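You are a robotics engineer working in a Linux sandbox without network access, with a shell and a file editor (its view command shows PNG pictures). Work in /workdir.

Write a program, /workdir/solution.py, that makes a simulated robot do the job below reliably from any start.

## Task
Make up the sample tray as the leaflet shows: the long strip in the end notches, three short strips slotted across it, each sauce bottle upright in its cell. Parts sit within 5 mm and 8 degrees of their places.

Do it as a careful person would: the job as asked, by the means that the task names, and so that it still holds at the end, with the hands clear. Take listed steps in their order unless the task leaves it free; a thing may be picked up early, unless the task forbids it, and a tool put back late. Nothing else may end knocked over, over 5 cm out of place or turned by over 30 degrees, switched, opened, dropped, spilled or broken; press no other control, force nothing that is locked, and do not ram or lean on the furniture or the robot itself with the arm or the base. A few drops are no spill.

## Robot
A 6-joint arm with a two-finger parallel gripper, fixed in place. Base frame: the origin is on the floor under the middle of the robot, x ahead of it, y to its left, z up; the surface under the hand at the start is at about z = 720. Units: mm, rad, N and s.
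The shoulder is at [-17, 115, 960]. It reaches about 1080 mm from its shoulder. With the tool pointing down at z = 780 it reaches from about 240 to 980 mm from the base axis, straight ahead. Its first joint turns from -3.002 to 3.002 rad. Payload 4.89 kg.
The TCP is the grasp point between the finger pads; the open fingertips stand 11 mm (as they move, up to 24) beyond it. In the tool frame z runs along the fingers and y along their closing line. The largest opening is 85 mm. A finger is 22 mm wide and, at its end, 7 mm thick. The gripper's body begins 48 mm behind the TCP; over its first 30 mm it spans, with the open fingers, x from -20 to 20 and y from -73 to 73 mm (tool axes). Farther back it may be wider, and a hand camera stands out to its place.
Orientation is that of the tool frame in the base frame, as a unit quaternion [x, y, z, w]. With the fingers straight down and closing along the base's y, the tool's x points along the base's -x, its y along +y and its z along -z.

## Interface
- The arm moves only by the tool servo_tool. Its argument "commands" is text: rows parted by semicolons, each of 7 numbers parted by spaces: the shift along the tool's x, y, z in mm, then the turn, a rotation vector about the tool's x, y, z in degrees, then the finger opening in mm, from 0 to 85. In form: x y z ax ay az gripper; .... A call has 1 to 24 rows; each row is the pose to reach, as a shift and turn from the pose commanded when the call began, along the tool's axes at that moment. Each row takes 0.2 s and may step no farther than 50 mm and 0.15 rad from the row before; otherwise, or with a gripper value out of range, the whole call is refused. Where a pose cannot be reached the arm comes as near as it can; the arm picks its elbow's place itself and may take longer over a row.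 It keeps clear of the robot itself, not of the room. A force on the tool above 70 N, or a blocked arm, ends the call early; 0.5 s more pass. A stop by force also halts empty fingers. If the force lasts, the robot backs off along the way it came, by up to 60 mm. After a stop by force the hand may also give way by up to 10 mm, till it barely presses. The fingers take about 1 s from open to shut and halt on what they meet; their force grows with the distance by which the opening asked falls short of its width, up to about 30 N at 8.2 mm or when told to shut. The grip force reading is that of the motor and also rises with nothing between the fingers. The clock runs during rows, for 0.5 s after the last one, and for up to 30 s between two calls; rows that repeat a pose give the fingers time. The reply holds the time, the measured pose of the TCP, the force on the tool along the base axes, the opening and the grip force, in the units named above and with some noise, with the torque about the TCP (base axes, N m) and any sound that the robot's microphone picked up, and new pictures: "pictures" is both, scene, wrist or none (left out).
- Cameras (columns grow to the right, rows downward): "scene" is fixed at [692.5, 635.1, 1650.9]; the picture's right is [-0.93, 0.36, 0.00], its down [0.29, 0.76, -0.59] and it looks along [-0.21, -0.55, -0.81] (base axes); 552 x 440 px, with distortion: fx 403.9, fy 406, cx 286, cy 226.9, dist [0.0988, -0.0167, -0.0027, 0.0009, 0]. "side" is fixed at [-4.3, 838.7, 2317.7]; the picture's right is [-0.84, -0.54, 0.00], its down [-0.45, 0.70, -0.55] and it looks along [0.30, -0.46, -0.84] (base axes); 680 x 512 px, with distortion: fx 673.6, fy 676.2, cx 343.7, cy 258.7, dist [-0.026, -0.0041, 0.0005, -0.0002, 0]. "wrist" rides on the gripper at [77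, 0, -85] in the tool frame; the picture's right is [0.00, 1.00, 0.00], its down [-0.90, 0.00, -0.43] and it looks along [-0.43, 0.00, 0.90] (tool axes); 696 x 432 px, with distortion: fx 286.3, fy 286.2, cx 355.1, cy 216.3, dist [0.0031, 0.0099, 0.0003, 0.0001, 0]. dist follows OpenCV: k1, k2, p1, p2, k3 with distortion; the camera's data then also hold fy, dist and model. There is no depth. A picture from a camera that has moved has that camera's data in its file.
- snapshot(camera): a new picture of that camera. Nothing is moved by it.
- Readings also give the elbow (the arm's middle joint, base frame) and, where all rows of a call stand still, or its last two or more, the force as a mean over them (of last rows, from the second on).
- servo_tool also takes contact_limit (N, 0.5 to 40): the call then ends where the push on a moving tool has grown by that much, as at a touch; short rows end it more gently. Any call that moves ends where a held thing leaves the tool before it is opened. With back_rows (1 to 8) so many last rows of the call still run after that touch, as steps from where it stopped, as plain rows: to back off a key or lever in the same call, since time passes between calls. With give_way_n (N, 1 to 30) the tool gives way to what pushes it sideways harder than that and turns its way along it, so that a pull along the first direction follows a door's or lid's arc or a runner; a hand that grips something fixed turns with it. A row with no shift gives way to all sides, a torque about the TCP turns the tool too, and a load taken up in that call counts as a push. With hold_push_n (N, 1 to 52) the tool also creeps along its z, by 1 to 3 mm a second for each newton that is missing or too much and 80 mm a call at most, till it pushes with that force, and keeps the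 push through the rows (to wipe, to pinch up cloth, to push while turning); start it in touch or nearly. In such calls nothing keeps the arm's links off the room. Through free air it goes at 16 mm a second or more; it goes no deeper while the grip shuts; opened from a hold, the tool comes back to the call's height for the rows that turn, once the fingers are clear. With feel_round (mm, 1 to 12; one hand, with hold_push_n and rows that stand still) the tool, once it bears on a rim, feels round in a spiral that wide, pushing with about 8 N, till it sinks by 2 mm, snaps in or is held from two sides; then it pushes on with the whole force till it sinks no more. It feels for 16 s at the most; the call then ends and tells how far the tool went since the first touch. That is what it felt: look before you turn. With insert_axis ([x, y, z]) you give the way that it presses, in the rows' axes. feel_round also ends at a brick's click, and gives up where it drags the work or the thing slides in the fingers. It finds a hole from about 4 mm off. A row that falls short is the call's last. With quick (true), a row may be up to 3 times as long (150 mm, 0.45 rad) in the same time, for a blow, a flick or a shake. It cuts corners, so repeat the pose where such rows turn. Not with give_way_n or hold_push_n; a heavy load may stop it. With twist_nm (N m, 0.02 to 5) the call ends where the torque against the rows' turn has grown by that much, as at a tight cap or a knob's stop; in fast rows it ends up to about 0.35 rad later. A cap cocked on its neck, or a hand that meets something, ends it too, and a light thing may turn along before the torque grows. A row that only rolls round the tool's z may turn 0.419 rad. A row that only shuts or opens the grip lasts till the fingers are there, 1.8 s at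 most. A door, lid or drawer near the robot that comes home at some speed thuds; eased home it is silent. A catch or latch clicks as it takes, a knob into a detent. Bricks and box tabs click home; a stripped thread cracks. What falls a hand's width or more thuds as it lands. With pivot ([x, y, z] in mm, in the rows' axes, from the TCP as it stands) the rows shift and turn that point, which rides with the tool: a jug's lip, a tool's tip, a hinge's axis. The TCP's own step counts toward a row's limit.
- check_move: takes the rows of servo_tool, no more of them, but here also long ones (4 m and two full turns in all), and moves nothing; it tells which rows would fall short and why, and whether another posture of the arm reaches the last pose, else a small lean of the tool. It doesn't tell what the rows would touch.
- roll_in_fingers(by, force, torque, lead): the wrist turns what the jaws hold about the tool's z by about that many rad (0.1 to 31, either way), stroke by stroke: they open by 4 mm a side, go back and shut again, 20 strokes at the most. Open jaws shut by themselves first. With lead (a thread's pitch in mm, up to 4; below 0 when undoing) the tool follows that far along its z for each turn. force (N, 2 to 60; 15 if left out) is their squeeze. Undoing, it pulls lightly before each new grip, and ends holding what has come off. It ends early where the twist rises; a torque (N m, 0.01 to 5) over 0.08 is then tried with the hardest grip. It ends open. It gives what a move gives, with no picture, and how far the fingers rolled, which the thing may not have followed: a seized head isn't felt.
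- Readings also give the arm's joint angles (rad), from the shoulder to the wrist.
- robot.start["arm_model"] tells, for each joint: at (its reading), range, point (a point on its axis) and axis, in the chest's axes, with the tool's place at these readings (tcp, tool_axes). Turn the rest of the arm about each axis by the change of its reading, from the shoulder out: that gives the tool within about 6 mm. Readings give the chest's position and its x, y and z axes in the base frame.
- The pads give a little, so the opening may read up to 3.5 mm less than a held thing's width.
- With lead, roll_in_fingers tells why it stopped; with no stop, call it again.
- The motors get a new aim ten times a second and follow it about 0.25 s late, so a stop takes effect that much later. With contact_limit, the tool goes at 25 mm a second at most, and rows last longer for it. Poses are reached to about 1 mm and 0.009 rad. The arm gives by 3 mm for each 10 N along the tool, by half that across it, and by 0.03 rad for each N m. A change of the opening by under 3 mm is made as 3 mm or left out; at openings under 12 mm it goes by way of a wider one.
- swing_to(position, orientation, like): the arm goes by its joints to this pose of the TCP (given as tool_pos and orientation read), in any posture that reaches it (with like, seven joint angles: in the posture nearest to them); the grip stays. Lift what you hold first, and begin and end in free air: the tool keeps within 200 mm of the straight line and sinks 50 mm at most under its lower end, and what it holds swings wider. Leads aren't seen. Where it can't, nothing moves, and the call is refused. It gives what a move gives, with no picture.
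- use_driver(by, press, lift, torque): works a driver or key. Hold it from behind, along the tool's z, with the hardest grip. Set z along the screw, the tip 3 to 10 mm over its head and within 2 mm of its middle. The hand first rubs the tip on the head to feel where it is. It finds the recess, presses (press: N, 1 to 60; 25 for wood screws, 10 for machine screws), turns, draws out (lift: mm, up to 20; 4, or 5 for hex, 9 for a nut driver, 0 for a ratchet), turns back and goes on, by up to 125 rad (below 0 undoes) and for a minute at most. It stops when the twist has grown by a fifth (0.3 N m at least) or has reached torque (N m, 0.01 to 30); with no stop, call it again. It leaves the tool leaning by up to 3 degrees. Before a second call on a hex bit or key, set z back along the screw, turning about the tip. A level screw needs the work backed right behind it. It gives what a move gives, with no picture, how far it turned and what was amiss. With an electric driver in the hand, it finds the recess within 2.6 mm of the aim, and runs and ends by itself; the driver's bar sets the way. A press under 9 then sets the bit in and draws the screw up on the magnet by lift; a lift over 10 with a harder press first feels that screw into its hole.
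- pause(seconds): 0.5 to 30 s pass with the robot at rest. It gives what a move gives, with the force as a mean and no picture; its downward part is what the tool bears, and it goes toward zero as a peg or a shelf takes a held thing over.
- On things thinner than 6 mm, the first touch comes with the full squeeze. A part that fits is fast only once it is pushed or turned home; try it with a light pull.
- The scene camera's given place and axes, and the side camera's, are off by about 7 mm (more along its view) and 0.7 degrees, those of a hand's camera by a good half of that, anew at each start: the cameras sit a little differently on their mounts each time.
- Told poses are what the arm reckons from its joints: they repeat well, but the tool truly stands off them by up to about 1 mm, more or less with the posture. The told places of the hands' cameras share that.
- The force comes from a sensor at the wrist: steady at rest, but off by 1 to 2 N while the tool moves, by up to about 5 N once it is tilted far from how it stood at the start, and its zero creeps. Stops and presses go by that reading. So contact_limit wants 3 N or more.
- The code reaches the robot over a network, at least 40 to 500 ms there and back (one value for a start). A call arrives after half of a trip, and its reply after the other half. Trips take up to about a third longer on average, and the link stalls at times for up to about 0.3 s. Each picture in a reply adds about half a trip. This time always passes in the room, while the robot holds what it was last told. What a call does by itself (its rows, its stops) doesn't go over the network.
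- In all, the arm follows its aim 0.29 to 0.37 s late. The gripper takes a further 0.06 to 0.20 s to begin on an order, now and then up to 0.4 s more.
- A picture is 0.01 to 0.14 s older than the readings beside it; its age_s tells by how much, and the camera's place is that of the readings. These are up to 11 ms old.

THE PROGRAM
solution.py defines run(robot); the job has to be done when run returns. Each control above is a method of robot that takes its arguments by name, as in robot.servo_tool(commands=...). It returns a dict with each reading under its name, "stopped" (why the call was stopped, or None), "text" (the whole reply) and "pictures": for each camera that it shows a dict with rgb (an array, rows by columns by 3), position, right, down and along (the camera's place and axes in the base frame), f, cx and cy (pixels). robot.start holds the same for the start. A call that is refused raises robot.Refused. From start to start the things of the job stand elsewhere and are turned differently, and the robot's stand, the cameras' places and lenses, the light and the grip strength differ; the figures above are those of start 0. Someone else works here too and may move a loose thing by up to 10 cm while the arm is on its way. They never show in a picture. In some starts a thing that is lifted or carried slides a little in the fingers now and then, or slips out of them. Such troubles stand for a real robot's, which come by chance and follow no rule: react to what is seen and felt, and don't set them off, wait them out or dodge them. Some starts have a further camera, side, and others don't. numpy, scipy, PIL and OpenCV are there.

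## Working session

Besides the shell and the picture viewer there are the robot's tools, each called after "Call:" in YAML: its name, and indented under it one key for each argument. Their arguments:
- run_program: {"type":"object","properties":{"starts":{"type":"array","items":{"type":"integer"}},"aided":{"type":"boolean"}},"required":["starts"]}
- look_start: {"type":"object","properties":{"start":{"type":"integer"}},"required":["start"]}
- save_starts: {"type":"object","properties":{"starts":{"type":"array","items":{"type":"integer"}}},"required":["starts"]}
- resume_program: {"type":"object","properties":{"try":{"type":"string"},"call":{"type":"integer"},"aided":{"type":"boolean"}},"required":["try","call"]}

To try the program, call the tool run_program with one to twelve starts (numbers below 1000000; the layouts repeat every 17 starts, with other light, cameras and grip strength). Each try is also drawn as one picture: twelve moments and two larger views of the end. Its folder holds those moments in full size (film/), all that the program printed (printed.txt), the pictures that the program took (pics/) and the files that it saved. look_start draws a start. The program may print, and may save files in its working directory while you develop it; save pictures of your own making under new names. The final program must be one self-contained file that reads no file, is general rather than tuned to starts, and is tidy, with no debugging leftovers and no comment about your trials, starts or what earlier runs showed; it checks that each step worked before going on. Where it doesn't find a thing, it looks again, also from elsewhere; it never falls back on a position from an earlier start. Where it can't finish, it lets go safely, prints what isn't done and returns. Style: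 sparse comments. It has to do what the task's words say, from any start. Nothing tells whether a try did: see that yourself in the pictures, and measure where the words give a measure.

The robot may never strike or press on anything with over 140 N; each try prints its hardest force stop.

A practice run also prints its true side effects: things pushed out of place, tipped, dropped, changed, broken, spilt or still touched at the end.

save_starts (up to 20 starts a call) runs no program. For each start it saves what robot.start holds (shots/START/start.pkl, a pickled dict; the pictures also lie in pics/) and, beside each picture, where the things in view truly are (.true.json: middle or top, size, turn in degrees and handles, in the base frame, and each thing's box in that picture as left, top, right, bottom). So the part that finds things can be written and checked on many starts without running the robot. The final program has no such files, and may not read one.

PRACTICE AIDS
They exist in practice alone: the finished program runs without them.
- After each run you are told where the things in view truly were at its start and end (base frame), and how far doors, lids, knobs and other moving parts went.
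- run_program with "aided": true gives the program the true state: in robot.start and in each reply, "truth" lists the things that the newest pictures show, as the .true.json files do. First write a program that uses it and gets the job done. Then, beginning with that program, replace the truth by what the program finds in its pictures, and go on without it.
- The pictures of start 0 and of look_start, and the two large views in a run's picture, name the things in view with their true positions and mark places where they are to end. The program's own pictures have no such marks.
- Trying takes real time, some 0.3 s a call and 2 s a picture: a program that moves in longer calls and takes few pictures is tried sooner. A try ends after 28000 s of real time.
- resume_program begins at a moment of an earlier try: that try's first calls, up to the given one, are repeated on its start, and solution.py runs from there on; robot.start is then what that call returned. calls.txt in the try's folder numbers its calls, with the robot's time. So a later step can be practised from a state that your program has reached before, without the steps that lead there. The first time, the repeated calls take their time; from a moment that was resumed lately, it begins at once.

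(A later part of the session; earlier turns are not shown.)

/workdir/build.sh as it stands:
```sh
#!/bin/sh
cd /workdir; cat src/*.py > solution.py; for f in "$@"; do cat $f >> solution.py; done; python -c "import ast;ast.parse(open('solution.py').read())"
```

```bash
cd /workdir; cat src/e_job.py
```

```text
# ---------------------------------------------------------------- the work place

EYE, SIGHT = np.array([77, 0, -84]), unit(np.array([-0.27, 0, 1]))
BOARD_AREA, WORK_AREA = ((-150, 150), (-420, 420)), ((-190, 180), (-600, 600))
TABLE = Prism(rectangle(800, 1220), -50, 0, None, (), 400)
BALL = Prism(rectangle(50, 50), 0, 48, None, (), 30)
IN_RAIL = pose((0, 0, 31), ON_EDGE)
ANY_WAY = (20, 20, 10, 15, 15, 15)
SEAT = TRAY_FLOOR + STRIP_HIGH / 2
STAGES = [[Thing(LONG, pose((0, 0, SEAT), turn(UP, 90) @ ON_EDGE))],
          [Thing(SHORT, pose((0, k * PITCH, SEAT), ON_EDGE)) for k in (-1, 0, 1)],
          *([Thing(BOTTLES[colour], pose((x * PITCH, (1.5 - k) * PITCH, TRAY_FLOOR))) for k, colour in enumerate(row)]
            for x, row in zip((0.5, -0.5), ROWS))]
PLACES = sum(STAGES, [])


class Bench:
    """Looks at the work place and keeps track of what is where."""

    def __init__(self, arm):
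        self.arm = arm
        self.board = self.tray = None
        self.loose, self.rails, self.others, self.filled = [], [], [], []
        self.surveys = 0

    def level(self, height):
        return self.board[2, 3] + height

    @property
    def headroom(self):
        return self.level(TRAY_FLOOR + BOTTLE_HIGH + 20)

    def over_tray(self, point, margin=0):
        return (abs(apply(inverse(self.tray), point)[:2]) < np.array(TRAY_SIZE) / 2 + margin).all()

    def ground(self, point):
        """The height of what a thing would stand on at that point."""
        if self.over_tray(point):
            return self.level(TRAY_FLOOR)
        on_board = (abs(apply(inverse(self.board), point)[:2]) < np.array(BOARD_SIZE) / 2 + 3).all()
        return self.level(0 if on_board else -BOARD_THICK)

    def grounded(self, T, height=0):
        return shifted(T, (self.ground(T[:3, 3]) + height - T[2, 3]) * UP)

    def in_tray(self, without=None):
        return [place.moved(self.tray) for place in self.filled if place is not without]

    def around(self, point, without=None):
        """The known things that may hide something at that point."""
        things = [t for t in self.loose + self.others if t is not without] + self.in_tray(without) + [Thing(TRAY, self.tray)]
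        return [t for t in things if t.distance(point) < 150]

    def wall_room(self, T):
        """The room that wrist and hand leave to the table's end, where a wall may stand."""
        hand = hand_spheres(60)
        spheres = np.vstack([np.c_[self.arm.posture(T)[0], [72] * 3], np.c_[apply(T, hand[:, :3]), hand[:, 3]]])
        return 610 + (apply(inverse(self.board), spheres[:, :3])[:, 1] - spheres[:, 3]).min()

    def room(self, spheres, without=None, floor=True):
        """The least distance from the spheres to anything known."""
        things = [t for t in self.loose + self.rails + self.others if t is not without] + self.in_tray(without)
        things.append(Thing(TRAY, self.tray))
        if floor:
            things += [Thing(BOARD, self.board), Thing(TABLE, self.board @ pose((228, 0, -BOARD_THICK)))]
        x, y, z = apply(inverse(self.board), spheres[:, :3]).T
        gaps = [t.distance(spheres[:, :3]) for t in things] + [610 + y, 175 + 0.5 * z - x]
        return (np.min(gaps, 0) - spheres[:, 3]).min()

    def hand_room(self, T, gap, without=None, floor=True):
        """The room for the hand at T and on its way in; far below zero where the arm can't get there."""
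        before = T @ pose((0, 0, -60))
        if not all(self.arm.reaches(P) and self.wall_room(P) > 4 for P in (T, before)):
            return -100
        swept = np.vstack([hand_spheres(gap) - [0, 0, back, 0] for back in (0, 25, 60)])
        swept[:, :3] = apply(T, swept[:, :3])
        return self.room(swept, without, floor)

    def free_spots(self, near):
        """Places on the board, the nearest first."""
        spots = apply(self.board, corners(range(-100, 101, 25), range(-350, 351, 35), [0]))
        return sorted(spots, key=lambda p: np.linalg.norm((p - near)[:2]))

    def look(self, at, distance, yaw=0, tilt=0, roll=0):
        """A picture of the point from that far off, with the hand turned as given against the board."""
        arm = self.arm
        R = self.board[:3, :3] @ turn(UP, yaw) @ turn(Y, tilt) @ turn(X, roll) @ DOWN
        for _ in range(20):
            goal = pose(at - R @ (SIGHT * distance + EYE), R)
            goal[2, 3] = max(goal[2, 3], self.headroom + arm.depth(goal))
            if self.wall_room(goal) < 15:
                R = turn(self.board[:3, 0], -4) @ R
            elif abs(arm.posture(goal)[1]) > 160:
                R = turn(UP, -15 * np.sign(yaw)) @ R
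            elif not arm.reaches(goal):
                outward = unit((at - arm.shoulder) * [1, 1, 0])
                R = turn(np.cross(outward, UP), 4 if np.linalg.norm(at - arm.shoulder) > 550 else -4) @ R
            else:
                return arm.travel(goal, self.headroom, None if arm.held else 85, look=True)
        raise Setback("there is no place to look from")

    def overview(self):
        """Pictures along the board, each time from slightly different places."""
        x, y = ((0, 0), (35, 40), (-30, -35))[self.surveys % 3]
        self.surveys += 1
        stations = np.array([370, 235, 40, -160, -340]) + y
        if apply(inverse(self.board), self.arm.aim[:3, 3])[1] < 0:
            stations = stations[::-1]
        return [self.look(apply(self.board, (x, s, 40)), 400) for s in stations]

    def tray_views(self, turns, distance=240):
        yaw = heading((inverse(self.board) @ self.tray)[:3, 0])
        return [self.look(apply(self.tray, TRAY_HIGH * UP), distance, yaw + a, tilt, roll) for a, tilt, roll in turns]

    def find_board(self):
        views = [View(picture, Camera()) for name, picture in self.arm.robot.start["pictures"].items() if name != "wrist"]
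        views.append(self.arm.view())
        top = pose((0, 0, 720 + BOARD_THICK))
        for bearing in (0, 40, -40, None):
            found = search(views, "wood", top, ((-500, 1400), (-1300, 1300)), [(0, BOARD.polygon)], range(-90, 90, 3), cell=10, rim=20)
            if found and found[0][1] > 0.35:
                break
            if bearing is None:
                raise Setback("the board is not to be seen")
            views.append(self.arm.travel(pose(R=turn(UP, bearing)) @ pose((560, 80, 1120), DOWN), 1030, look=True))
        self.board = found[0][0]
        if self.board[:2, 0] @ self.board[:2, 3] < 0:
            self.board = self.board @ pose(R=turn(UP, 180))

    def get_bearings(self):
        """Finds the board and the tray, learns the wrist camera on them, and finds the parts."""
        if self.board is None:
            self.find_board()
        views = self.overview()
        spots = apply(self.board, corners(range(-130, 131, 10), range(-400, 401, 10), [0]))
        tones = np.vstack([v.sample(v.tones, v.project(spots))[v.sample(v.clear, v.project(spots)) > 0.9] for v in views])
        self.arm.camera.wood = np.median(tones[tones[:, 0] > np.median(tones[:, 0])], 0)
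        self.board, _ = fit(views, BOARD, self.board, (30, 30, 0, 0, 0, 5), (25, 10, 5, 3))
        self.find_tray(views, least=0.15)
        near = self.tray_views(((90, 0, 0), (90, -22, 0), (0, -22, 0), (-90, -22, 0), (-90, 0, 0), (0, 0, 0)), 230)
        tray, support = fit(near + views, TRAY, self.tray, (30, 30, 0, 0, 0, 10), (10, 6, 3, 2, 1.5), calibrate=True)
        if support < 0.7:
            self.arm.camera.seat = np.eye(4)
            raise Setback("the pictures of the tray do not agree")
        self.board, _ = fit(views, BOARD, tray @ inverse(self.tray) @ self.board, (30, 30, 0, 0, 0, 5), (12, 6, 3, 2))
        self.tray = tray
        self.find_parts(views)

    def fit_tray(self, views, T, reaches):
        among = [place.moved(T) for place in self.filled] + [t for t in self.loose if t.distance(T[:3, 3]) < 200]
        return fit(views, TRAY, T, (30, 30, 0, 0, 0, 10), reaches, among)

    def find_tray(self, views, least=0.45):
        slices = [(TRAY_HIGH, TRAY.polygon), (TRAY_HIGH / 2, TRAY.polygon)]
        found = [T for T, _ in search(views, "tray", self.board, ((-130, 130), (-380, 380)), slices, range(-90, 90, 5), count=4)]
        found += [] if self.tray is None else [self.tray]
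        tray, support = max((self.fit_tray(views, T, (10, 5, 3, 2)) for T in found), key=lambda f: f[1], default=(None, 0))
        if support < least:
            raise Setback("the tray is not to be seen")
        self.tray = tray

    def follow_tray(self, views):
        """Brings the tray's pose up to date, looking farther afield if it has been moved."""
        tray, support = self.fit_tray(views, self.tray, (4, 2, 1.5))
        if support < 0.6 or apart(tray, self.tray) > 3:
            self.find_tray(self.overview())
            tray, support = self.fit_tray(self.tray_views(((0, -15, 15), (0, 0, -15))), self.tray, (4, 2, 1.5))
            if support < 0.5:
                raise Setback("the tray is not to be seen")
        self.tray = tray

    def open_places(self):
        """The empty places of the first stage that is not finished."""
        return next(filter(None, ([place for place in stage if place not in self.filled] for stage in STAGES)), [])

    def missing(self, shape):
        return sum(t.shape is shape for t in PLACES) - sum(t.shape is shape for t in self.filled + self.loose)

    def is_new(self, thing):
        return not any(thing.overlaps(t) for t in self.in_tray() + self.loose)

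    def adopt(self, things, least):
        for thing in sorted(things, key=lambda t: -t.support - 0.15 * (t.shape is LONG)):
            if thing.support > least and self.missing(thing.shape) > 0 and self.is_new(thing):
                self.loose.append(thing)

    def blobs(self, views, colour, heights, count):
        """Patches of that colour that no known part accounts for."""
        found = [(T @ pose(z * UP), score) for z in heights for T, score in search(views, colour, self.board, WORK_AREA, [(z, circle(19))], count=12)]
        return [T for T, score in sorted(found, key=lambda f: -f[1])
                if score > 0.25 and all(t.distance(T[:3, 3]) > 12 for t in self.in_tray() + self.loose)][:count]

    def find_parts(self, views, found=()):
        self.loose, found = [], list(found)
        for colour, shape in BOTTLES.items():
            if self.missing(shape):
                for T, _ in search(views, colour, self.board, WORK_AREA, [(58, circle(18)), (88, circle(10))], count=6):
                    found.append(Thing(shape, *fit(views, shape, self.grounded(T), (20, 20, 0, 0, 0, 0))))
                for T, _ in search(views, colour, self.board, WORK_AREA, [(14, Bottle.SIDE)], range(0, 360, 10), count=3):
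                    T = self.grounded(T, BODY_R) @ pose((-BOTTLE_HIGH / 2, 0, 0), ON_SIDE)
                    found.append(Thing(shape, *fit(views, shape, T, (20, 20, 2, 1, 1, 15))))
        for shape in filter(self.missing, (LONG, SHORT)):
            top_edge = [(59, rectangle(shape.length, 4))]
            for T, _ in search(views, "cut", self.board, BOARD_AREA, top_edge, count=8, cell=2, rim=8, spacing=(60, 20)):
                found.append(Thing(shape, *fit(views, shape, T @ IN_RAIL, (20, 20, 0, 0, 0, 3))))
        self.adopt(found, 0.4)
        for shape in filter(self.missing, BOTTLES.values()):
            guesses = [T for blob in self.blobs(views, shape.stuff, (20, 50, 80, 110), 4) for T in tumbled(views, shape, blob[:3, 3])]
            self.adopt([Thing(shape, *fit(views, shape, T, ANY_WAY, (12, 8, 4, 2), self.around(T[:3, 3]), pose(apply(T, 50 * UP))))
                        for T in guesses], 0.45)
        self.others = [Thing(BALL, T @ pose(-25 * UP)) for T in self.blobs(views, "red", (25,), 2)]
        if not self.rails:
            self.rails = [Thing(Prism(rectangle(t.shape.length - 20, 22), 0, 14, None, (), 10), t.pose @ inverse(IN_RAIL))
                          for t in self.loose if not t.is_bottle]

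    def all_round(self, point):
        return [self.look(point, 240, 0, tilt, roll) for tilt, roll in ((-25, -22), (-25, 22), (12, 22), (12, -22))]

    def best_strip(self, views, shape, planes, area):
        guesses = [T for T in search_planes(views, shape, planes, area) if self.is_new(Thing(shape, T))][:30]
        strips = [Thing(shape, *climb(views, shape, T, (3, 3, 5, 8, 8, 4), 8)) for T in guesses]
        return max(filter(self.is_new, strips), key=lambda t: t.support, default=Thing(shape, self.tray, 0))

    def find_fallen(self, views, shape):
        """Looks for a strip that lies anywhere, then for one that leans at the tray or the rails."""
        strip = self.best_strip(views, shape, [self.board @ pose(z * UP) for z in (-10, 2, 15, 30, 45, 60)], ((-160, 180), (-560, 560)))
        if strip.support > 0.12 and self.examine(strip, self.all_round(strip.middle)):
            return self.loose.append(strip)
        leans = [turn(UP, yaw) @ turn(X, tilt) for tilt, step in ((0, 360), (30, 45), (60, 30), (88, 30)) for yaw in range(0, 360, step)]
        for centre in [self.tray] + [rail.pose for rail in sorted(self.rails, key=lambda r: apart(r.pose, self.tray))[1:2]]:
            centre = centre @ pose(40 * UP)
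            near = self.all_round(centre[:3, 3])
            planes = [centre @ pose(R[:, 2] * depth, R) for R in leans for depth in range(-105, 106, 15) if abs(R[2, 2] * depth) < 65]
            strip = self.best_strip(near, shape, planes, ((-110, 110), (-110, 110)))
            if strip.support > 0.1 and self.examine(strip, near):
                return self.loose.append(strip)

    def examine(self, strip, views):
        """Refines the pose of a fallen strip; true if the pictures bear it out."""
        tries = [climb(views, strip.shape, strip.pose @ pose(R=turn(UP, yaw)), (3, 3, 4, 6, 6, 3)) for yaw in (0, 180)]
        strip.pose, strip.support = max(tries, key=lambda t: t[1])
        if abs(strip.pose[2, 2]) > 0.995 and abs(strip.middle[2] - self.ground(strip.middle)) < 5:
            flat = pose(strip.middle, swing(strip.pose[:3, 2], np.sign(strip.pose[2, 2]) * UP) @ strip.pose[:3, :3])
            strip.pose, _ = climb(views, strip.shape, self.grounded(flat, STRIP_THICK / 2), (1, 1, 0, 0, 0, 1))
        return strip.support > 0.17

    def survey(self):
        """Finds everything anew, whatever may have happened to it."""
        views = self.overview()
        self.find_tray(views)
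        near = self.tray_views(((0, -20, 20), (0, 5, -20)))
        self.follow_tray(near)
        self.loose = []
        self.filled = [place for place in self.filled if not place.is_bottle or self.measure(place, near).support > 0.3]
        self.find_parts(views, [seen for seen in (self.measure(place, near) for place in self.open_places()) if seen.support > 0.6])
        for shape in filter(self.missing, {place.shape for place in self.open_places() if not place.is_bottle}):
            self.find_fallen(views, shape)

    def measure(self, place, views):
        """The part that is to be in that place, as the pictures show it."""
        meant = place.moved(self.tray)
        freedom, reaches = ((5, 5, 0, 0, 0, 0), (6, 3, 2, 1.5)) if place.is_bottle else ((1, 1, 1, 1, 1, 1), (3, 2, 1.5))
        return Thing(place.shape, *fit(views, place.shape, meant.pose, freedom, reaches, self.around(meant.middle, place)))

    def in_rail(self, strip):
        return strip.upright and abs(strip.middle[2] - self.level(IN_RAIL[2, 3])) < 4

    def inspect(self, thing):
        """Looks at a loose part from near by and corrects its pose."""
        if thing.is_bottle and thing.upright:
            views, freedom = [self.look(thing.middle, 205)], (20, 20, 0, 0, 0, 0)
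        elif thing.is_bottle:
            views, freedom = [self.look(thing.middle, 260, 0, tilt, roll) for tilt, roll in ((-15, -20), (10, 10))], ANY_WAY
        elif self.in_rail(thing):
            yaw = (heading((inverse(self.board) @ thing.pose)[:3, 0]) + 90) % 180 - 90
            views, freedom = [self.look(thing.middle, 220, yaw, roll=roll) for roll in (-14, 14)], (20, 20, 0, 0, 0, 5)
        elif self.examine(thing, self.all_round(thing.middle)):
            return
        else:
            raise Setback(f"the {thing.name} is not where it was")
        among = self.around(thing.middle, thing)
        thing.pose, thing.support = fit(views, thing.shape, thing.pose, freedom, among=among, about=pose(thing.middle))
        if thing.support < 0.45:
            raise Setback(f"the {thing.name} is not where it was")
```

```bash
cd /workdir; cat src/f_work.py
```

```text
# ---------------------------------------------------------------- the job

class Grip:
    """A way to take a part: the tool's pose in the part's frame, the opening to come with, and the width held."""

    def __init__(self, T, opening, width):
        self.pose, self.opening, self.width = T, opening, width
        self.by_edges = width == STRIP_HIGH


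def top_grips(thing):
    """Grips from above on a part that stands."""
    if thing.is_bottle:
        return [Grip(pose((0, 0, 109), turn(UP, yaw) @ DOWN), 48, 2 * CAP_R) for yaw in range(0, 360, 15)]
    # A short strip is held beside its slot, so that the fingers pass the long strip.
    hold = pose((20 * (thing.shape is SHORT), 26, 0), ON_EDGE.T @ DOWN)
    return [Grip(pose(R=turn(Y, yaw)) @ hold, 20, STRIP_THICK) for yaw in (0, 180)]


def side_grips(bottle, holds, leans):
    """Grips on a bottle that has fallen. A lean below zero comes from the nozzle's side."""
    overhead = [UP] if abs(bottle.top[2]) < 0.9 else [turn(UP, yaw) @ X for yaw in range(0, 360, 45)]
    for side, (along, opening, width), lean in product(unit(np.cross(bottle.top, overhead)), holds, leans):
        z = turn(side, lean) @ np.cross(bottle.top, side)
        for x in np.outer([np.sign(lean)] if lean else [1, -1], np.cross(side, z)):
            tool = pose(apply(bottle.pose, along * UP) - 5.5 * z, np.c_[x, np.cross(z, x), z])
            yield Grip(inverse(bottle.pose) @ tool, opening, width)


def face_grips(strip, sides=(0,), skews=(0,)):
    """Grips on a fallen strip's faces, over its top edge (side 0), an end (90, 270) or its bottom edge (180)."""
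    lift = np.sign(strip.pose[2, 2]) * 2 * (abs(strip.pose[2, 2]) > 0.9)
    for side, skew, flip, overlap in product(sides, skews, (0, 180), (16, 24)):
        out, shifts = (strip.shape.length / 2, (0, -15, 15)) if side % 180 else (STRIP_HIGH / 2, (-20, 20, -30, 30))
        for shift in shifts:
            edge = pose(R=turn(UP, side)) @ pose((shift, out, lift), turn(UP, skew))
            yield Grip(edge @ pose((0, tip_length(0) - overlap, 0), turn(Y, flip) @ ON_EDGE.T @ DOWN), 12 if lift else 16, STRIP_THICK)


def edge_grips(strip):
    """Light grips across a strip that lies, by its long edges."""
    upper = pose(R=turn(Y, 180 * (strip.pose[2, 2] < 0)))
    return [Grip(upper @ pose((x, 0, tip_length(68)), turn(UP, yaw) @ DOWN), 68, STRIP_HIGH) for x in (0, -15, 15, -28, 28) for yaw in (0, 180)]


BODY_HOLD, CAP_HOLD = (46, 57, 2 * BODY_R), (97, 34, 2 * CAP_R)
OVERHANG = 22
NUDGES = [(0, 0), (0, 1), (0, -1), (1, 0), (-1, 0), (1.4, 1.4), (-1.4, -1.4), (1.4, -1.4), (-1.4, 1.4), (0, 2.2), (0, -2.2), (2.6, 0), (-2.6, 0)]


class Job(Bench):
    def __init__(self, robot):
        super().__init__(Arm(robot))
        self.taken_at = None
        self.redone = []

    def merit(self, T, opening, without=None, enough=6, floor=True):
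        """Ranks tool poses: first by room, then by how little the hand has to turn."""
        turned = Rotation.from_matrix(T[:3, :3].T @ self.board[:3, :3] @ DOWN).magnitude()
        return min(self.hand_room(T, opening, without, floor), enough) - 0.3 * turned

    def ranked(self, thing, grips, least):
        """The grips that there is room for, the best first."""
        rated = [(self.merit(thing.pose @ grip.pose, grip.opening, thing, floor=not grip.by_edges) - 1e-3 * k, grip)
                 for k, grip in enumerate(grips)]
        return [grip for merit, grip in sorted(rated, key=lambda r: -r[0]) if merit > least]

    def take(self, thing, grip):
        arm, tool = self.arm, thing.pose @ grip.pose
        arm.travel(tool @ pose((0, 0, -50)), self.headroom, grip.opening)
        if arm.move(tool @ pose((0, 0, 4 * grip.by_edges)), step=4, touch=5):
            if (inverse(tool) @ arm.tool)[2, 3] < -3:
                raise Setback(f"the fingers met something short of the {thing.name}")
            arm.move(arm.aim @ pose((0, 0, -1.5)))
        # Card buckles when it is squeezed edge to edge, so that grip only just closes on it.
        arm.move(opening=STRIP_HIGH - 2 if grip.by_edges else 0)
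        if not max(grip.width - 5, 1.2) < arm.gap < grip.width + 3:
            raise Setback(f"the fingers missed the {thing.name}")
        self.loose.remove(thing)
        self.taken_at = arm.aim, grip.opening
        arm.held = thing.moved(inverse(arm.aim))
        arm.held.pose[1, 3] = 0
        arm.shift(30 * UP, step=8)
        self.check_hold()

    def check_hold(self):
        if not self.arm.holds():
            raise Setback(f"the {self.arm.held.name} slipped out")

    def release(self, opening, look=False):
        arm = self.arm
        arm.held = None
        arm.move(opening=opening)
        arm.move(arm.aim @ pose((0, 0, -60)), step=12, look=look)

    def set_down(self, tool, opening):
        """Lowers the held part till it rests, and lets go."""
        arm = self.arm
        arm.travel(shifted(tool, 35 * UP), self.headroom)
        self.check_hold()
        if arm.move(shifted(tool, -6 * UP), step=3, touch=4):
            arm.shift(UP)
        thing = arm.held.moved(tool)
        self.release(opening)
        self.loose.append(thing)
        return thing

    def clear_hand(self):
        """Puts back what is still held, and draws the hand away."""
        arm = self.arm
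        if arm.holds():
            self.set_down(*self.taken_at)
        arm.held = None
        if self.board is not None and arm.tool[2, 3] < self.headroom:
            self.release(min(arm.gap + 10, 85))

    def seat_pose(self, place):
        """Where the tool has to be for the held part to sit in its place."""
        arm, target = self.arm, self.tray @ place.pose
        turns = [turn(UP, yaw) for yaw in range(0, 360, 15)] if place.is_bottle else [np.eye(3), turn(Y, 180)]
        poses = [target @ pose(R=R) @ inverse(arm.held.pose) for R in turns]
        return max(poses, key=lambda T: self.merit(T, arm.gap + 8, enough=3))

    def insert(self, place):
        """Carries the held part over its place and feels it in. Returns how far above its seat the hand stopped."""
        arm = self.arm
        rise, slack, nudge = (150, 24, 2) if place.is_bottle else (70, 15, 1.1)
        view = arm.travel(shifted(self.seat_pose(place), rise * UP), self.headroom, look=True)
        self.check_hold()
        self.follow_tray([view])
        seat = self.seat_pose(place)
        if apart(arm.aim, shifted(seat, rise * UP)) > 5:
            arm.travel(shifted(seat, rise * UP), self.headroom)
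        lift = rise
        for x, y in NUDGES:
            aim = shifted(seat, nudge * (seat[:3, :2] @ [x, y]) * [1, 1, 0])
            arm.move(shifted(aim, lift * UP))
            self.check_hold()
            touched = arm.move(shifted(aim, -4 * UP), step=4, touch=4.5)
            short = arm.tool[2, 3] - seat[2, 3]
            if short < slack:
                if touched and place.is_bottle:
                    arm.shift(1.5 * UP)
                self.release(33 if place.is_bottle else 14, look=True)
                return short
            lift = short + 4
            arm.shift(4 * UP)
        raise Setback(f"the {place.name} does not go in")

    def press_home(self, place):
        """Pushes a strip down with the shut fingertips on both sides of its middle; true if it is down."""
        arm, strip, proud = self.arm, place.moved(self.tray), []
        yaw = (heading((inverse(self.board) @ strip.pose)[:3, 2]) + 90) % 180 - 90
        for side in (1, -1):
            spot = apply(strip.pose, (side * (70 if strip.shape is LONG else 22), STRIP_HIGH / 2, 0))
            tool = pose(spot + tip_length(0) * UP, self.board[:3, :3] @ turn(UP, yaw) @ DOWN)
            arm.travel(shifted(tool, 25 * UP), tool[2, 3], 0)
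            arm.move(shifted(tool, -8 * UP), step=3, touch=12)
            proud.append(arm.tool[2, 3] - tool[2, 3])
        arm.shift(30 * UP)
        return np.abs(proud).max() < 3

    def confirm(self, place):
        """Whether pictures show the part in its place; where the first leaves doubt, it looks from both sides."""
        views = [self.arm.view()] if place.is_bottle else self.tray_views([(0, -20, 20)])
        self.follow_tray(views)
        if self.measure(place, views).support > 0.55:
            return True
        return self.measure(place, self.tray_views(((0, -25, -20), (0, 5, 20)))).support > 0.4

    def offset(self, place, seen):
        return np.linalg.norm(seen.middle - place.moved(self.tray).middle)

    def shift_to(self, thing, grip, poses, spots, margin=22, then=None):
        """Moves the part to the first spot and pose that leave room, also for the next grip; false if there is none."""
        for spot, T in product(spots, poses):
            there = Thing(thing.shape, shifted(T, spot))
            tool = there.pose @ grip.pose
            if (self.room(there.spheres(), thing, floor=False) > margin and self.hand_room(tool, grip.opening, thing, floor=False) > 5
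                    and (then is None or then(there))):
                self.take(thing, grip)
                self.set_down(tool, grip.opening)
                return True
        return False

    def stand_up(self, bottle):
        """Stands a fallen bottle up, or else lays it in the open, where that can be done."""
        def righting_grips(thing):
            return self.ranked(thing, [*side_grips(thing, [BODY_HOLD], [-45]), *side_grips(thing, [CAP_HOLD], [-90, -65])], 0.5)

        spots = self.free_spots(apply(self.board, (-50, -230, 0)))
        yaws = [self.board[:3, :3] @ turn(UP, yaw) for yaw in (-90, 90, 180, 0, -45, 45)]
        for grip in righting_grips(bottle)[:3]:
            if self.shift_to(bottle, grip, [pose(R=R @ swing(bottle.top, UP) @ bottle.pose[:3, :3]) for R in yaws], spots):
                return
        leans = (20, 30, 10, 0, -20, 45)
        grips = (self.ranked(bottle, side_grips(bottle, [BODY_HOLD], leans), 0)
                 or self.ranked(bottle, side_grips(bottle, [CAP_HOLD, BODY_HOLD], leans), -7))
        for grip in grips[:3]:
            back = -unit(grip.pose[:3, 2] * [1, 1, 0])
            laid = pose((-BOTTLE_HIGH / 2, 0, BODY_R), np.array([UP, np.cross(back, UP), back]))
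            if self.shift_to(bottle, grip, [pose(R=R) @ laid for R in yaws], spots, then=righting_grips):
                return
        raise Setback(f"there is no room to take the {bottle.name}")

    def lay_out(self, strip):
        """Lays a fallen strip with its top edge over the board's near edge, or else at least flat in the open."""
        ys = sorted(range(-330, 331, 30), key=lambda y: abs(y - 240))
        edge = apply(self.board, [(STRIP_HIGH / 2 - OVERHANG - BOARD_SIZE[0] / 2, y, STRIP_THICK / 2) for y in ys])
        flat = pose(R=self.board[:3, :3] @ turn(UP, 90) @ turn(Y, 180 * (strip.pose[2, 2] < 0)))
        for least in (0, -5):
            for grip in self.ranked(strip, edge_grips(strip), least):
                if self.shift_to(strip, grip, [flat], edge, 6, lambda there: self.ranked(there, face_grips(there), 0.5)):
                    return
            for grip in self.ranked(strip, face_grips(strip, (0, 90, 180, 270), (0, -30, 30)), least)[:3]:
                leaning = [pose(R=self.board[:3, :3] @ turn(UP, yaw) @ turn(X, 45) @ DOWN @ grip.pose[:3, :3].T) for yaw in (0, 180, 90, -90)]
                poses = [shifted(T, -apply(T, strip.shape.points)[:, 2].min() * UP) for T in leaning]
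                if self.shift_to(strip, grip, poses, self.free_spots(apply(self.board, (-80, 150, 0)))):
                    return self.survey()
        raise Setback(f"there is no room to take the {strip.name}")

    def advance(self, places):
        """Does the next thing that is needed to fill one of these places."""
        def rank(pair):
            place, thing = pair
            stray = self.over_tray(thing.middle, 20) or not (thing.is_bottle or self.in_rail(thing))
            return self.offset(place, thing) > 4, not stray, not thing.upright, places.index(place), apart(thing.pose, self.tray)

        pairs = [(place, thing) for place in places for thing in self.loose if thing.shape is place.shape]
        if not pairs:
            raise Setback(f"no {places[0].name} is to be seen")
        place, thing = min(pairs, key=rank)
        if thing.upright and self.offset(place, thing) < 3:
            self.loose.remove(thing)
            short = np.inf
        else:
            self.inspect(thing)
            if thing.upright:
                grips = self.ranked(thing, top_grips(thing), -3)
            else:
                grips = [] if thing.is_bottle else self.ranked(thing, face_grips(thing), 0.5)
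            if not grips:
                return self.stand_up(thing) if thing.is_bottle else self.lay_out(thing)
            self.take(thing, grips[0])
            short = self.insert(place)
        self.filled.append(place)
        if not ((place.is_bottle or short < 2 or self.press_home(place)) and self.confirm(place)):
            self.filled.remove(place)
            raise Setback(f"the {place.name} is not in its place")

    def review(self):
        """Looks the tray over; a bottle that is off its place is set once more."""
        views = self.tray_views(((0, -20, 22), (0, -20, -22), (0, 12, -22), (0, 12, 22)), 280)
        self.follow_tray(views)
        for place in PLACES[4:]:
            seen = self.measure(place, views)
            if seen.support < 0.25:
                self.filled.remove(place)
                raise Setback(f"the {place.name} is not in its place")
            if self.offset(place, seen) > 3.5 and place not in self.redone:
                self.redone.append(place)
                self.filled.remove(place)
                self.loose.append(seen)
                return False
        return True

    def work(self):
        next_look, setbacks = self.get_bearings, 0
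        while setbacks < 20:
            try:
                self.clear_hand()
                if next_look:
                    next_look()
                    next_look = None
                if self.open_places():
                    self.advance(self.open_places())
                elif self.review():
                    return
            except (Setback, self.arm.robot.Refused) as setback:
                print(f"Trying again: {setback}")
                setbacks += 1
                next_look = next_look or self.survey


def run(robot):
    job = Job(robot)
    job.work()
    missing = [place.name for place in PLACES if place not in job.filled]
    print("Not in the tray: " + ", ".join(missing) if missing else "The tray is made up.")
```

```bash
cd /workdir; cat ed.py; cat dev.py; ./build.sh tail.py
```

```text
def sub(f,a,b,n=1):
    f='/workdir/src/'+[x for x in __import__('os').listdir('/workdir/src') if x.startswith(f)][0]
    s=open(f).read(); assert a in s,(f,a); open(f,'w').write(s.replace(a,b,n))
import glob,pickle,sys,numpy as np,cv2
np.set_printoptions(suppress=True,precision=2,linewidth=170)
SRC=''.join(open(f).read() for f in sorted(glob.glob('/workdir/src/*.py')))
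exec(compile(SRC,'core.py','exec')); open('/workdir/core.py','w').write(SRC)
def rec(r): return pickle.load(open(glob.glob(f'/workdir/runs/{r}/rec.pkl')[0],'rb'))
def toolpose(o): return pose(o['tool_pos'],Rotation.from_quat(o['orientation']).as_matrix())
def mkview(o,cam): return View(o['pictures']['wrist'],cam,toolpose(o),o['finger_gap'])
def save(ims,n=3,name='/workdir/pics/m.png'):
    ims=[np.clip(i,0,255).astype(np.uint8) for i in ims]; ims=[np.dstack([i]*3) if i.ndim==2 else i for i in ims]
    while len(ims)%n: ims.append(ims[0]*0)
    cv2.imwrite(name,np.vstack([np.hstack(ims[i:i+n]) for i in range(0,len(ims),n)])[...,::-1])
def trueboard(R):
    L=[t for t in R[0][1]['truth'] if 'long' in t['name']][0]; B=turn(UP,L['yaw']); o=np.array(L['centre'])+B@[35,-235,0]; o[2]=732
    return pose(o-B@[25,0,0],B)
RUNS=['007_start34','007_start43','008_start41','008_start46','008_start48','008_start49']
def load(r):
    D=pickle.load(open(glob.glob(f'/workdir/runs/{r}/rec.pkl')[0],'rb'))
    for tag,k,o in D['rec']:
        for p in o['pictures'].values(): p['rgb']=cv2.imdecode(p['rgb'],1)
    cam=Camera(); cam.seat=D['seat']; cam.wood=D['wood']; D['cam']=cam
    D['V']={i:mkview(o,cam) for i,(t,k,o) in enumerate(D['rec']) if 'wrist' in o['pictures']}
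    return D
def draw(v,shape,T,reach=2,im=None,among=()):
    im=v.rgb.copy() if im is None else im
    p,n,o,px,s=edges(v,shape,T,reach,among)
    if len(p):
        for q,k,oo,pp in zip(v.project(p),s,o,px):
            cv2.circle(im,tuple(np.round(q).astype(int).tolist()),1,(0,255,255) if k>.5 and abs(oo)<pp+.4 else (255,0,255),-1)
    return im
class FakeRobot:
    class Refused(Exception): pass
    def __init__(s,D): s.start=D['rec'][0][2]
def fakejob(D):
    j=Job(FakeRobot(D)); j.board=D['board']; j.tray=D['tray']; j.arm.camera=D['cam']; return j
```

Call:
run_program:
  starts: [17,21,31,18,20,33,41,48]
  aided: true

```text
start 17: the program ran to its end; ended at 826 s after 332 calls; force stops 16, the hardest at 99 N; side effects: sauce green a is still touched; picture: runs/013_start17/film.png
truly, at the start (base frame, mm): long divider strip middle [565.0, 317.0, 763.0], turned 0.0 degrees; short divider strip middle [535.0, 367.0, 763.0], turned 0.0 degrees; short divider strip middle [535.0, 417.0, 763.0], turned 0.0 degrees; short divider strip middle [535.0, 467.0, 763.0], turned 0.0 degrees; red sauce bottle middle [446.0, 40.0, 794.0], turned 114.0 degrees; yellow sauce bottle middle [502.0, -177.0, 794.0], turned -17.0 degrees; green sauce bottle middle [603.0, -425.0, 740.0], turned -179.0 degrees; white sauce bottle middle [647.0, -102.0, 794.0], turned -38.0 degrees; red sauce bottle middle [562.0, -422.0, 740.0], turned -177.0 degrees; yellow sauce bottle middle [640.0, -188.0, 794.0], turned -90.0 degrees; green sauce bottle middle [573.0, -196.0, 794.0], turned 32.0 degrees; white sauce bottle middle [450.0, 125.0, 794.0], turned -85.0 degrees; rubber ball middle [660.0, -268.0, 754.0], turned -90.0 degrees
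truly, at the end (base frame, mm): long divider strip middle [600.0, 82.0, 765.0], turned 90.0 degrees; short divider strip middle [600.0, 35.0, 765.0], turned 0.0 degrees; short divider strip middle [600.0, 82.0, 765.0], turned 0.0 degrees; short divider strip middle [600.0, 129.0, 765.0], turned 0.0 degrees; red sauce bottle middle [624.0, 153.0, 798.0], turned 113.0 degrees; yellow sauce bottle middle [578.0, 59.0, 798.0], turned -16.0 degrees; green sauce bottle middle [597.0, -406.0, 740.0], turned 178.0 degrees; white sauce bottle middle [577.0, 152.0, 798.0], turned -39.0 degrees; red sauce bottle middle [553.0, -416.0, 740.0], turned 176.0 degrees; yellow sauce bottle middle [623.0, 106.0, 798.0], turned -90.0 degrees; green sauce bottle middle [624.0, 59.0, 798.0], turned 33.0 degrees; white sauce bottle middle [624.0, 12.0, 798.0], turned -85.0 degrees; rubber ball middle [660.0, -268.0, 754.0], turned -90.0 degrees
truly, parts that move: lid left corner tab turns from 85 (shut) to 0 (open) degrees: -0 at the start, -0 to -0 on the way, -0 at the end; lid left corner tab turns from 85 (shut) to 0 (open) degrees: -0 at the start, -0 to -0 on the way, -0 at the end
Trying again: stopped in row 3: the force on the tool passed its limit at 78 N (the readin
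Trying again: stopped in row 3: the force on the tool passed its limit at 70 N (the readin
Trying again: stopped in row 2: the force on the tool passed its limit at 75 N (the readin
Trying again: stopped in row 4: the force on the tool passed its limit at 73 N (the readin
Trying again: stopped in row 3: the force on the tool passed its limit at 70 N (the readin
Not in the tray: green bottle, red bottle

start 21: the program ran to its end; ended at 487 s after 195 calls; force stops 0; side effects: none; picture: runs/013_start21/film.png
truly, at the start (base frame, mm): long divider strip middle [665.0, 417.0, 763.0], turned 0.0 degrees; short divider strip middle [635.0, 467.0, 763.0], turned 0.0 degrees; short divider strip middle [635.0, 517.0, 763.0], turned 0.0 degrees; short divider strip middle [635.0, 567.0, 763.0], turned 0.0 degrees; red sauce bottle middle [592.0, 208.0, 794.0], turned 108.0 degrees; yellow sauce bottle middle [555.0, -93.0, 794.0], turned -113.0 degrees; green sauce bottle middle [626.0, -265.0, 782.0], turned -78.0 degrees; white sauce bottle middle [738.0, 5.0, 794.0], turned -47.0 degrees; red sauce bottle middle [685.0, -198.0, 794.0], turned 77.0 degrees; yellow sauce bottle middle [756.0, -96.0, 794.0], turned -175.0 degrees; green sauce bottle middle [625.0, -133.0, 794.0], turned 169.0 degrees; white sauce bottle middle [551.0, 127.0, 794.0], turned 98.0 degrees; bottle work board middle [675.0, 182.0, 733.0], turned -90.0 degrees; white sample tray middle [700.0, 182.0, 753.0], turned -90.0 degrees
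truly, at the end (base frame, mm): long divider strip middle [701.0, 182.0, 765.0], turned 90.0 degrees; short divider strip middle [700.0, 136.0, 765.0], turned 0.0 degrees; short divider strip middle [700.0, 183.0, 765.0], turned 0.0 degrees; short divider strip middle [700.0, 229.0, 765.0], turned 0.0 degrees; red sauce bottle middle [724.0, 253.0, 798.0], turned 107.0 degrees; yellow sauce bottle middle [677.0, 159.0, 798.0], turned -112.0 degrees; green sauce bottle middle [677.0, 205.0, 798.0], turned -77.0 degrees; white sauce bottle middle [676.0, 253.0, 798.0], turned -46.0 degrees; red sauce bottle middle [677.0, 112.0, 798.0], turned 76.0 degrees; yellow sauce bottle middle [723.0, 206.0, 798.0], turned -174.0 degrees; green sauce bottle middle [723.0, 159.0, 798.0], turned 166.0 degrees; white sauce bottle middle [724.0, 112.0, 798.0], turned 100.0 degrees; white sample tray middle [700.0, 182.0, 753.0], turned -90.0 degrees; bottle work board middle [675.0, 182.0, 733.0], turned -90.0 degrees; rubber ball middle [760.0, -168.0, 754.0], turned -90.0 degrees; sample tray leaflet middle [1032.0, 279.0, 853.0], turned -102.0 degrees
truly, parts that move: lid left corner tab turns from 85 (shut) to 0 (open) degrees: -0 at the start, -0 to -0 on the way, -0 at the end
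The tray is made up.

start 31: the program ran to its end; ended at 1287 s after 358 calls; force stops 0; side effects: none; picture: runs/013_start31/film.png
truly, at the start (base frame, mm): long divider strip middle [665.0, 417.0, 763.0], turned 0.0 degrees; short divider strip middle [635.0, 467.0, 763.0], turned 0.0 degrees; short divider strip middle [635.0, 517.0, 763.0], turned 0.0 degrees; short divider strip middle [635.0, 567.0, 763.0], turned 0.0 degrees; red sauce bottle middle [592.0, 25.0, 794.0], turned 151.0 degrees; yellow sauce bottle middle [594.0, -84.0, 794.0], turned 83.0 degrees; green sauce bottle middle [653.0, -316.0, 740.0], turned 177.0 degrees; white sauce bottle middle [747.0, 45.0, 794.0], turned 135.0 degrees; red sauce bottle middle [609.0, -321.0, 740.0], turned -164.0 degrees; yellow sauce bottle middle [602.0, -160.0, 794.0], turned -40.0 degrees; green sauce bottle middle [655.0, -88.0, 794.0], turned -90.0 degrees; white sauce bottle middle [578.0, 112.0, 794.0], turned 169.0 degrees
truly, at the end (base frame, mm): long divider strip middle [700.0, 181.0, 765.0], turned 90.0 degrees; short divider strip middle [699.0, 134.0, 765.0], turned 0.0 degrees; short divider strip middle [700.0, 181.0, 765.0], turned 0.0 degrees; short divider strip middle [684.0, 308.0, 733.0], turned 2.0 degrees; red sauce bottle middle [592.0, 25.0, 794.0], turned 151.0 degrees; yellow sauce bottle middle [594.0, -84.0, 794.0], turned 84.0 degrees; green sauce bottle middle [653.0, -316.0, 740.0], turned 177.0 degrees; white sauce bottle middle [747.0, 45.0, 794.0], turned 135.0 degrees; red sauce bottle middle [609.0, -321.0, 740.0], turned -164.0 degrees; yellow sauce bottle middle [602.0, -160.0, 794.0], turned -40.0 degrees; green sauce bottle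 middle [655.0, -88.0, 794.0], turned -90.0 degrees; white sauce bottle middle [578.0, 112.0, 794.0], turned 169.0 degrees; bottle work board middle [675.0, 182.0, 733.0], turned -90.0 degrees; white sample tray middle [700.0, 182.0, 753.0], turned -90.0 degrees
truly, parts that move: lid left corner tab turns from 85 (shut) to 0 (open) degrees: -0 at the start, -0 to -0 on the way, -0 at the end; lid left corner tab turns from 85 (shut) to 0 (open) degrees: -0 at the start, -0 to -0 on the way, -0 at the end
Trying again: the short strip slipped out
Trying again: stopped in row 12: the held thing left the tool; the commanded pose is now t
Trying again: no short strip is to be seen
Trying again: no short strip is to be seen
Trying again: no short strip is to be seen
Not in the tray: short strip, red bottle, yellow bottle, green bottle, white bottle, white

start 18: the program ran to its end; ended at 585 s after 229 calls; force stops 0; side effects: none; picture: runs/013_start18/film.png
truly, at the start (base frame, mm): long divider strip middle [615.0, 417.0, 763.0], turned 0.0 degrees; short divider strip middle [585.0, 467.0, 763.0], turned 0.0 degrees; short divider strip middle [585.0, 517.0, 763.0], turned 0.0 degrees; short divider strip middle [585.0, 567.0, 763.0], turned 0.0 degrees; red sauce bottle middle [563.0, 76.0, 794.0], turned 105.0 degrees; yellow sauce bottle middle [501.0, -109.0, 794.0], turned -95.0 degrees; green sauce bottle middle [548.0, -201.0, 794.0], turned 146.0 degrees; white sauce bottle middle [703.0, -19.0, 794.0], turned 24.0 degrees; red sauce bottle middle [637.0, -235.0, 794.0], turned 37.0 degrees; yellow sauce bottle middle [690.0, -88.0, 794.0], turned -90.0 degrees; green sauce bottle middle [620.0, -94.0, 794.0], turned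 -84.0 degrees; white sauce bottle middle [679.0, 51.0, 794.0], turned 176.0 degrees
truly, at the end (base frame, mm): long divider strip middle [650.0, 182.0, 765.0], turned 90.0 degrees; short divider strip middle [650.0, 135.0, 765.0], turned 0.0 degrees; short divider strip middle [650.0, 182.0, 765.0], turned 0.0 degrees; short divider strip middle [651.0, 229.0, 765.0], turned 0.0 degrees; red sauce bottle middle [673.0, 253.0, 798.0], turned 105.0 degrees; yellow sauce bottle middle [626.0, 159.0, 798.0], turned -96.0 degrees; green sauce bottle middle [626.0, 206.0, 798.0], turned 145.0 degrees; white sauce bottle middle [626.0, 253.0, 798.0], turned 22.0 degrees; red sauce bottle middle [626.0, 112.0, 798.0], turned 37.0 degrees; yellow sauce bottle middle [673.0, 206.0, 798.0], turned -90.0 degrees; green sauce bottle middle [672.0, 159.0, 798.0], turned -83.0 degrees; white sauce bottle middle [673.0, 112.0, 798.0], turned 175.0 degrees; white sample tray middle [650.0, 182.0, 753.0], turned -90.0 degrees; bottle work board middle [625.0, 182.0, 733.0], turned -90.0 degrees; sample tray leaflet middle [943.0, 89.0, 853.0], turned -76.0 degrees; rubber ball middle [710.0, -168.0, 754.0], turned -90.0 degrees
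truly, parts that move: lid left corner tab turns from 85 (shut) to 0 (open) degrees: -0 at the start, -0 to -0 on the way, -0 at the end; lid left corner tab turns from 85 (shut) to 0 (open) degrees: -0 at the start, -0 to -0 on the way, -0 at the end; lid left corner tab turns from 85 (shut) to 0 (open) degrees: -0 at the start, -0 to -0 on the way, -0 at the end
Trying again: stopped in row 4: the held thing left the tool; the commanded pose is now th
Trying again: the fingers missed the red bottle
The tray is made up.

start 20: the program ran to its end; ended at 429 s after 197 calls; force stops 0; side effects: none; picture: runs/013_start20/film.png
truly, at the start (base frame, mm): long divider strip middle [615.0, 367.0, 763.0], turned 0.0 degrees; short divider strip middle [585.0, 417.0, 763.0], turned 0.0 degrees; short divider strip middle [585.0, 467.0, 763.0], turned 0.0 degrees; short divider strip middle [585.0, 517.0, 763.0], turned 0.0 degrees; red sauce bottle middle [494.0, 185.0, 794.0], turned 142.0 degrees; yellow sauce bottle middle [513.0, -77.0, 794.0], turned 120.0 degrees; green sauce bottle middle [528.0, -267.0, 794.0], turned 111.0 degrees; white sauce bottle middle [560.0, 35.0, 794.0], turned 94.0 degrees; red sauce bottle middle [605.0, -218.0, 794.0], turned -90.0 degrees; yellow sauce bottle middle [700.0, -47.0, 794.0], turned -129.0 degrees; green sauce bottle middle [580.0, -89.0, 794.0], turned -174.0 degrees; white sauce bottle middle [635.0, -18.0, 794.0], turned 170.0 degrees; bottle work board middle [625.0, 132.0, 733.0], turned -90.0 degrees; white sample tray middle [650.0, 132.0, 753.0], turned -90.0 degrees
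truly, at the end (base frame, mm): long divider strip middle [650.0, 132.0, 765.0], turned 90.0 degrees; short divider strip middle [650.0, 85.0, 765.0], turned 0.0 degrees; short divider strip middle [650.0, 132.0, 765.0], turned 0.0 degrees; short divider strip middle [651.0, 179.0, 765.0], turned 0.0 degrees; red sauce bottle middle [673.0, 202.0, 798.0], turned 141.0 degrees; yellow sauce bottle middle [627.0, 109.0, 798.0], turned 120.0 degrees; green sauce bottle middle [627.0, 157.0, 798.0], turned 107.0 degrees; white sauce bottle middle [674.0, 61.0, 798.0], turned 103.0 degrees; red sauce bottle middle [626.0, 62.0, 798.0], turned -90.0 degrees; yellow sauce bottle middle [674.0, 156.0, 798.0], turned -130.0 degrees; green sauce bottle middle [673.0, 108.0, 798.0], turned -173.0 degrees; white sauce bottle middle [627.0, 203.0, 798.0], turned 168.0 degrees; white sample tray middle [650.0, 132.0, 753.0], turned -90.0 degrees; bottle work board middle [625.0, 132.0, 733.0], turned -90.0 degrees; rubber ball middle [710.0, -218.0, 754.0], turned -90.0 degrees; sample tray leaflet middle [990.0, 196.0, 853.0], turned -103.0 degrees
truly, parts that move: lid left corner tab turns from 85 (shut) to 0 (open) degrees: -0 at the start, -0 to -0 on the way, -0 at the end; lid left corner tab turns from 85 (shut) to 0 (open) degrees: -0 at the start, -0 to -0 on the way, -0 at the end
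The tray is made up.

start 33: the program ran to its end; ended at 237 s after 110 calls; force stops 0; side effects: none; picture: runs/013_start33/film.png
truly, at the start (base frame, mm): long divider strip middle [715.0, 367.0, 763.0], turned 0.0 degrees; short divider strip middle [685.0, 417.0, 763.0], turned 0.0 degrees; short divider strip middle [685.0, 467.0, 763.0], turned 0.0 degrees; short divider strip middle [685.0, 517.0, 763.0], turned 0.0 degrees; red sauce bottle middle [790.0, -58.0, 794.0], turned -90.0 degrees; yellow sauce bottle middle [614.0, -125.0, 794.0], turned -173.0 degrees; green sauce bottle middle [607.0, -252.0, 794.0], turned 151.0 degrees; white sauce bottle middle [614.0, -61.0, 794.0], turned 18.0 degrees; red sauce bottle middle [683.0, -239.0, 794.0], turned 77.0 degrees; yellow sauce bottle middle [790.0, -138.0, 794.0], turned -90.0 degrees; green sauce bottle middle [705.0, -138.0, 794.0], turned -90.0 degrees; white sauce bottle middle [631.0, 67.0, 794.0], turned 9.0 degrees; bottle work board middle [725.0, 132.0, 733.0], turned -90.0 degrees; white sample tray middle [750.0, 132.0, 753.0], turned -90.0 degrees
truly, at the end (base frame, mm): long divider strip middle [750.0, 132.0, 765.0], turned -90.0 degrees; short divider strip middle [583.0, 373.0, 733.0], turned -90.0 degrees; short divider strip middle [685.0, 467.0, 763.0], turned 0.0 degrees; short divider strip middle [685.0, 517.0, 763.0], turned 0.0 degrees; red sauce bottle middle [790.0, -58.0, 794.0], turned -90.0 degrees; yellow sauce bottle middle [614.0, -125.0, 794.0], turned -173.0 degrees; green sauce bottle middle [607.0, -252.0, 794.0], turned 151.0 degrees; white sauce bottle middle [614.0, -61.0, 794.0], turned 18.0 degrees; red sauce bottle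 middle [683.0, -239.0, 794.0], turned 77.0 degrees; yellow sauce bottle middle [790.0, -138.0, 794.0], turned -90.0 degrees; green sauce bottle middle [705.0, -138.0, 794.0], turned -90.0 degrees; white sauce bottle middle [631.0, 67.0, 794.0], turned 9.0 degrees; bottle work board middle [725.0, 132.0, 733.0], turned -90.0 degrees; white sample tray middle [750.0, 132.0, 753.0], turned -90.0 degrees
Trying again: stopped in row 4: the held thing left the tool; the commanded pose is now th
Trying again: out of reach
Trying again: out of reach
Trying again: out of reach
Trying again: out of reach
Not in the tray: short strip, short strip, short strip, red bottle, yellow bottle, green b

start 41: the program ran to its end; ended at 610 s after 232 calls; force stops 0; side effects: none; picture: runs/013_start41/film.png
truly, at the start (base frame, mm): long divider strip middle [765.0, 417.0, 763.0], turned 0.0 degrees; short divider strip middle [735.0, 467.0, 763.0], turned 0.0 degrees; short divider strip middle [735.0, 517.0, 763.0], turned 0.0 degrees; short divider strip middle [735.0, 567.0, 763.0], turned 0.0 degrees; red sauce bottle middle [840.0, -8.0, 794.0], turned -90.0 degrees; yellow sauce bottle middle [636.0, -86.0, 794.0], turned -26.0 degrees; green sauce bottle middle [647.0, -216.0, 794.0], turned 33.0 degrees; white sauce bottle middle [638.0, 14.0, 794.0], turned 104.0 degrees; red sauce bottle middle [784.0, -308.0, 740.0], turned -3.0 degrees; yellow sauce bottle middle [840.0, -88.0, 794.0], turned -90.0 degrees; green sauce bottle middle [713.0, -112.0, 794.0], turned 82.0 degrees; white sauce bottle middle [702.0, 61.0, 794.0], turned 83.0 degrees; rubber ball middle [860.0, -168.0, 754.0], turned -90.0 degrees
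truly, at the end (base frame, mm): long divider strip middle [800.0, 182.0, 765.0], turned 90.0 degrees; short divider strip middle [800.0, 135.0, 765.0], turned 0.0 degrees; short divider strip middle [800.0, 182.0, 765.0], turned 0.0 degrees; short divider strip middle [800.0, 229.0, 765.0], turned 0.0 degrees; red sauce bottle middle [824.0, 252.0, 798.0], turned -91.0 degrees; yellow sauce bottle middle [777.0, 159.0, 798.0], turned -25.0 degrees; green sauce bottle middle [777.0, 205.0, 798.0], turned 33.0 degrees; white sauce bottle middle [776.0, 253.0, 798.0], turned 104.0 degrees; red sauce bottle middle [776.0, 111.0, 798.0], turned 62.0 degrees; yellow sauce bottle middle [823.0, 205.0, 798.0], turned -91.0 degrees; green sauce bottle middle [823.0, 158.0, 798.0], turned 81.0 degrees; white sauce bottle middle [823.0, 111.0, 798.0], turned 81.0 degrees; white sample tray middle [800.0, 182.0, 753.0], turned -90.0 degrees; bottle work board middle [775.0, 182.0, 733.0], turned -90.0 degrees; rubber ball middle [860.0, -168.0, 754.0], turned -90.0 degrees; sample tray leaflet middle [1154.0, 314.0, 853.0], turned -77.0 degrees
truly, parts that move: lid left corner tab turns from 85 (shut) to 0 (open) degrees: -0 at the start, -0 to -0 on the way, -0 at the end; lid left corner tab turns from 85 (shut) to 0 (open) degrees: -0 at the start, -0 to -0 on the way, -0 at the end; lid left corner tab turns from 85 (shut) to 0 (open) degrees: -0 at the start, -0 to -0 on the way, -0 at the end
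The tray is made up.

start 48: the program ran to its end; ended at 748 s after 373 calls; force stops 0; side effects: none; picture: runs/013_start48/film.png
truly, at the start (base frame, mm): long divider strip middle [665.0, 417.0, 763.0], turned 0.0 degrees; short divider strip middle [635.0, 467.0, 763.0], turned 0.0 degrees; short divider strip middle [635.0, 517.0, 763.0], turned 0.0 degrees; short divider strip middle [635.0, 567.0, 763.0], turned 0.0 degrees; red sauce bottle middle [592.0, 25.0, 794.0], turned 151.0 degrees; yellow sauce bottle middle [594.0, -84.0, 794.0], turned 83.0 degrees; green sauce bottle middle [653.0, -316.0, 740.0], turned 177.0 degrees; white sauce bottle middle [747.0, 45.0, 794.0], turned 135.0 degrees; red sauce bottle middle [609.0, -321.0, 740.0], turned -164.0 degrees; yellow sauce bottle middle [602.0, -160.0, 794.0], turned -40.0 degrees; green sauce bottle middle [655.0, -88.0, 794.0], turned -90.0 degrees; white sauce bottle middle [578.0, 112.0, 794.0], turned 169.0 degrees; white sample tray middle [700.0, 182.0, 753.0], turned -90.0 degrees; bottle work board middle [675.0, 182.0, 733.0], turned -90.0 degrees; rubber ball middle [760.0, -168.0, 754.0], turned -90.0 degrees
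truly, at the end (base frame, mm): long divider strip middle [702.0, 182.0, 765.0], turned 90.0 degrees; short divider strip middle [702.0, 135.0, 765.0], turned 0.0 degrees; short divider strip middle [702.0, 181.0, 765.0], turned -4.0 degrees; short divider strip middle [702.0, 228.0, 765.0], turned -6.0 degrees; red sauce bottle middle [725.0, 253.0, 798.0], turned 108.0 degrees; yellow sauce bottle middle [725.0, 204.0, 798.0], turned 39.0 degrees; green sauce bottle middle [678.0, 205.0, 798.0], turned 11.0 degrees; white sauce bottle middle [678.0, 253.0, 798.0], turned 135.0 degrees; red sauce bottle middle [679.0, 111.0, 798.0], turned 78.0 degrees; yellow sauce bottle middle [678.0, 159.0, 798.0], turned -45.0 degrees; green sauce bottle middle [724.0, 157.0, 798.0], turned -90.0 degrees; white sauce bottle middle [726.0, 112.0, 798.0], turned 165.0 degrees; white sample tray middle [702.0, 182.0, 753.0], turned -90.0 degrees; bottle work board middle [675.0, 182.0, 733.0], turned -90.0 degrees; sample tray leaflet middle [989.0, 168.0, 853.0], turned -81.0 degrees; rubber ball middle [760.0, -168.0, 754.0], turned -90.0 degrees
truly, parts that move: lid left corner tab turns from 85 (shut) to 0 (open) degrees: -0 at the start, -0 to -0 on the way, -0 at the end; lid left corner tab turns from 85 (shut) to 0 (open) degrees: -0 at the start, -0 to -0 on the way, -0 at the end
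Trying again: the fingers met something short of the green bottle
The tray is made up.
```

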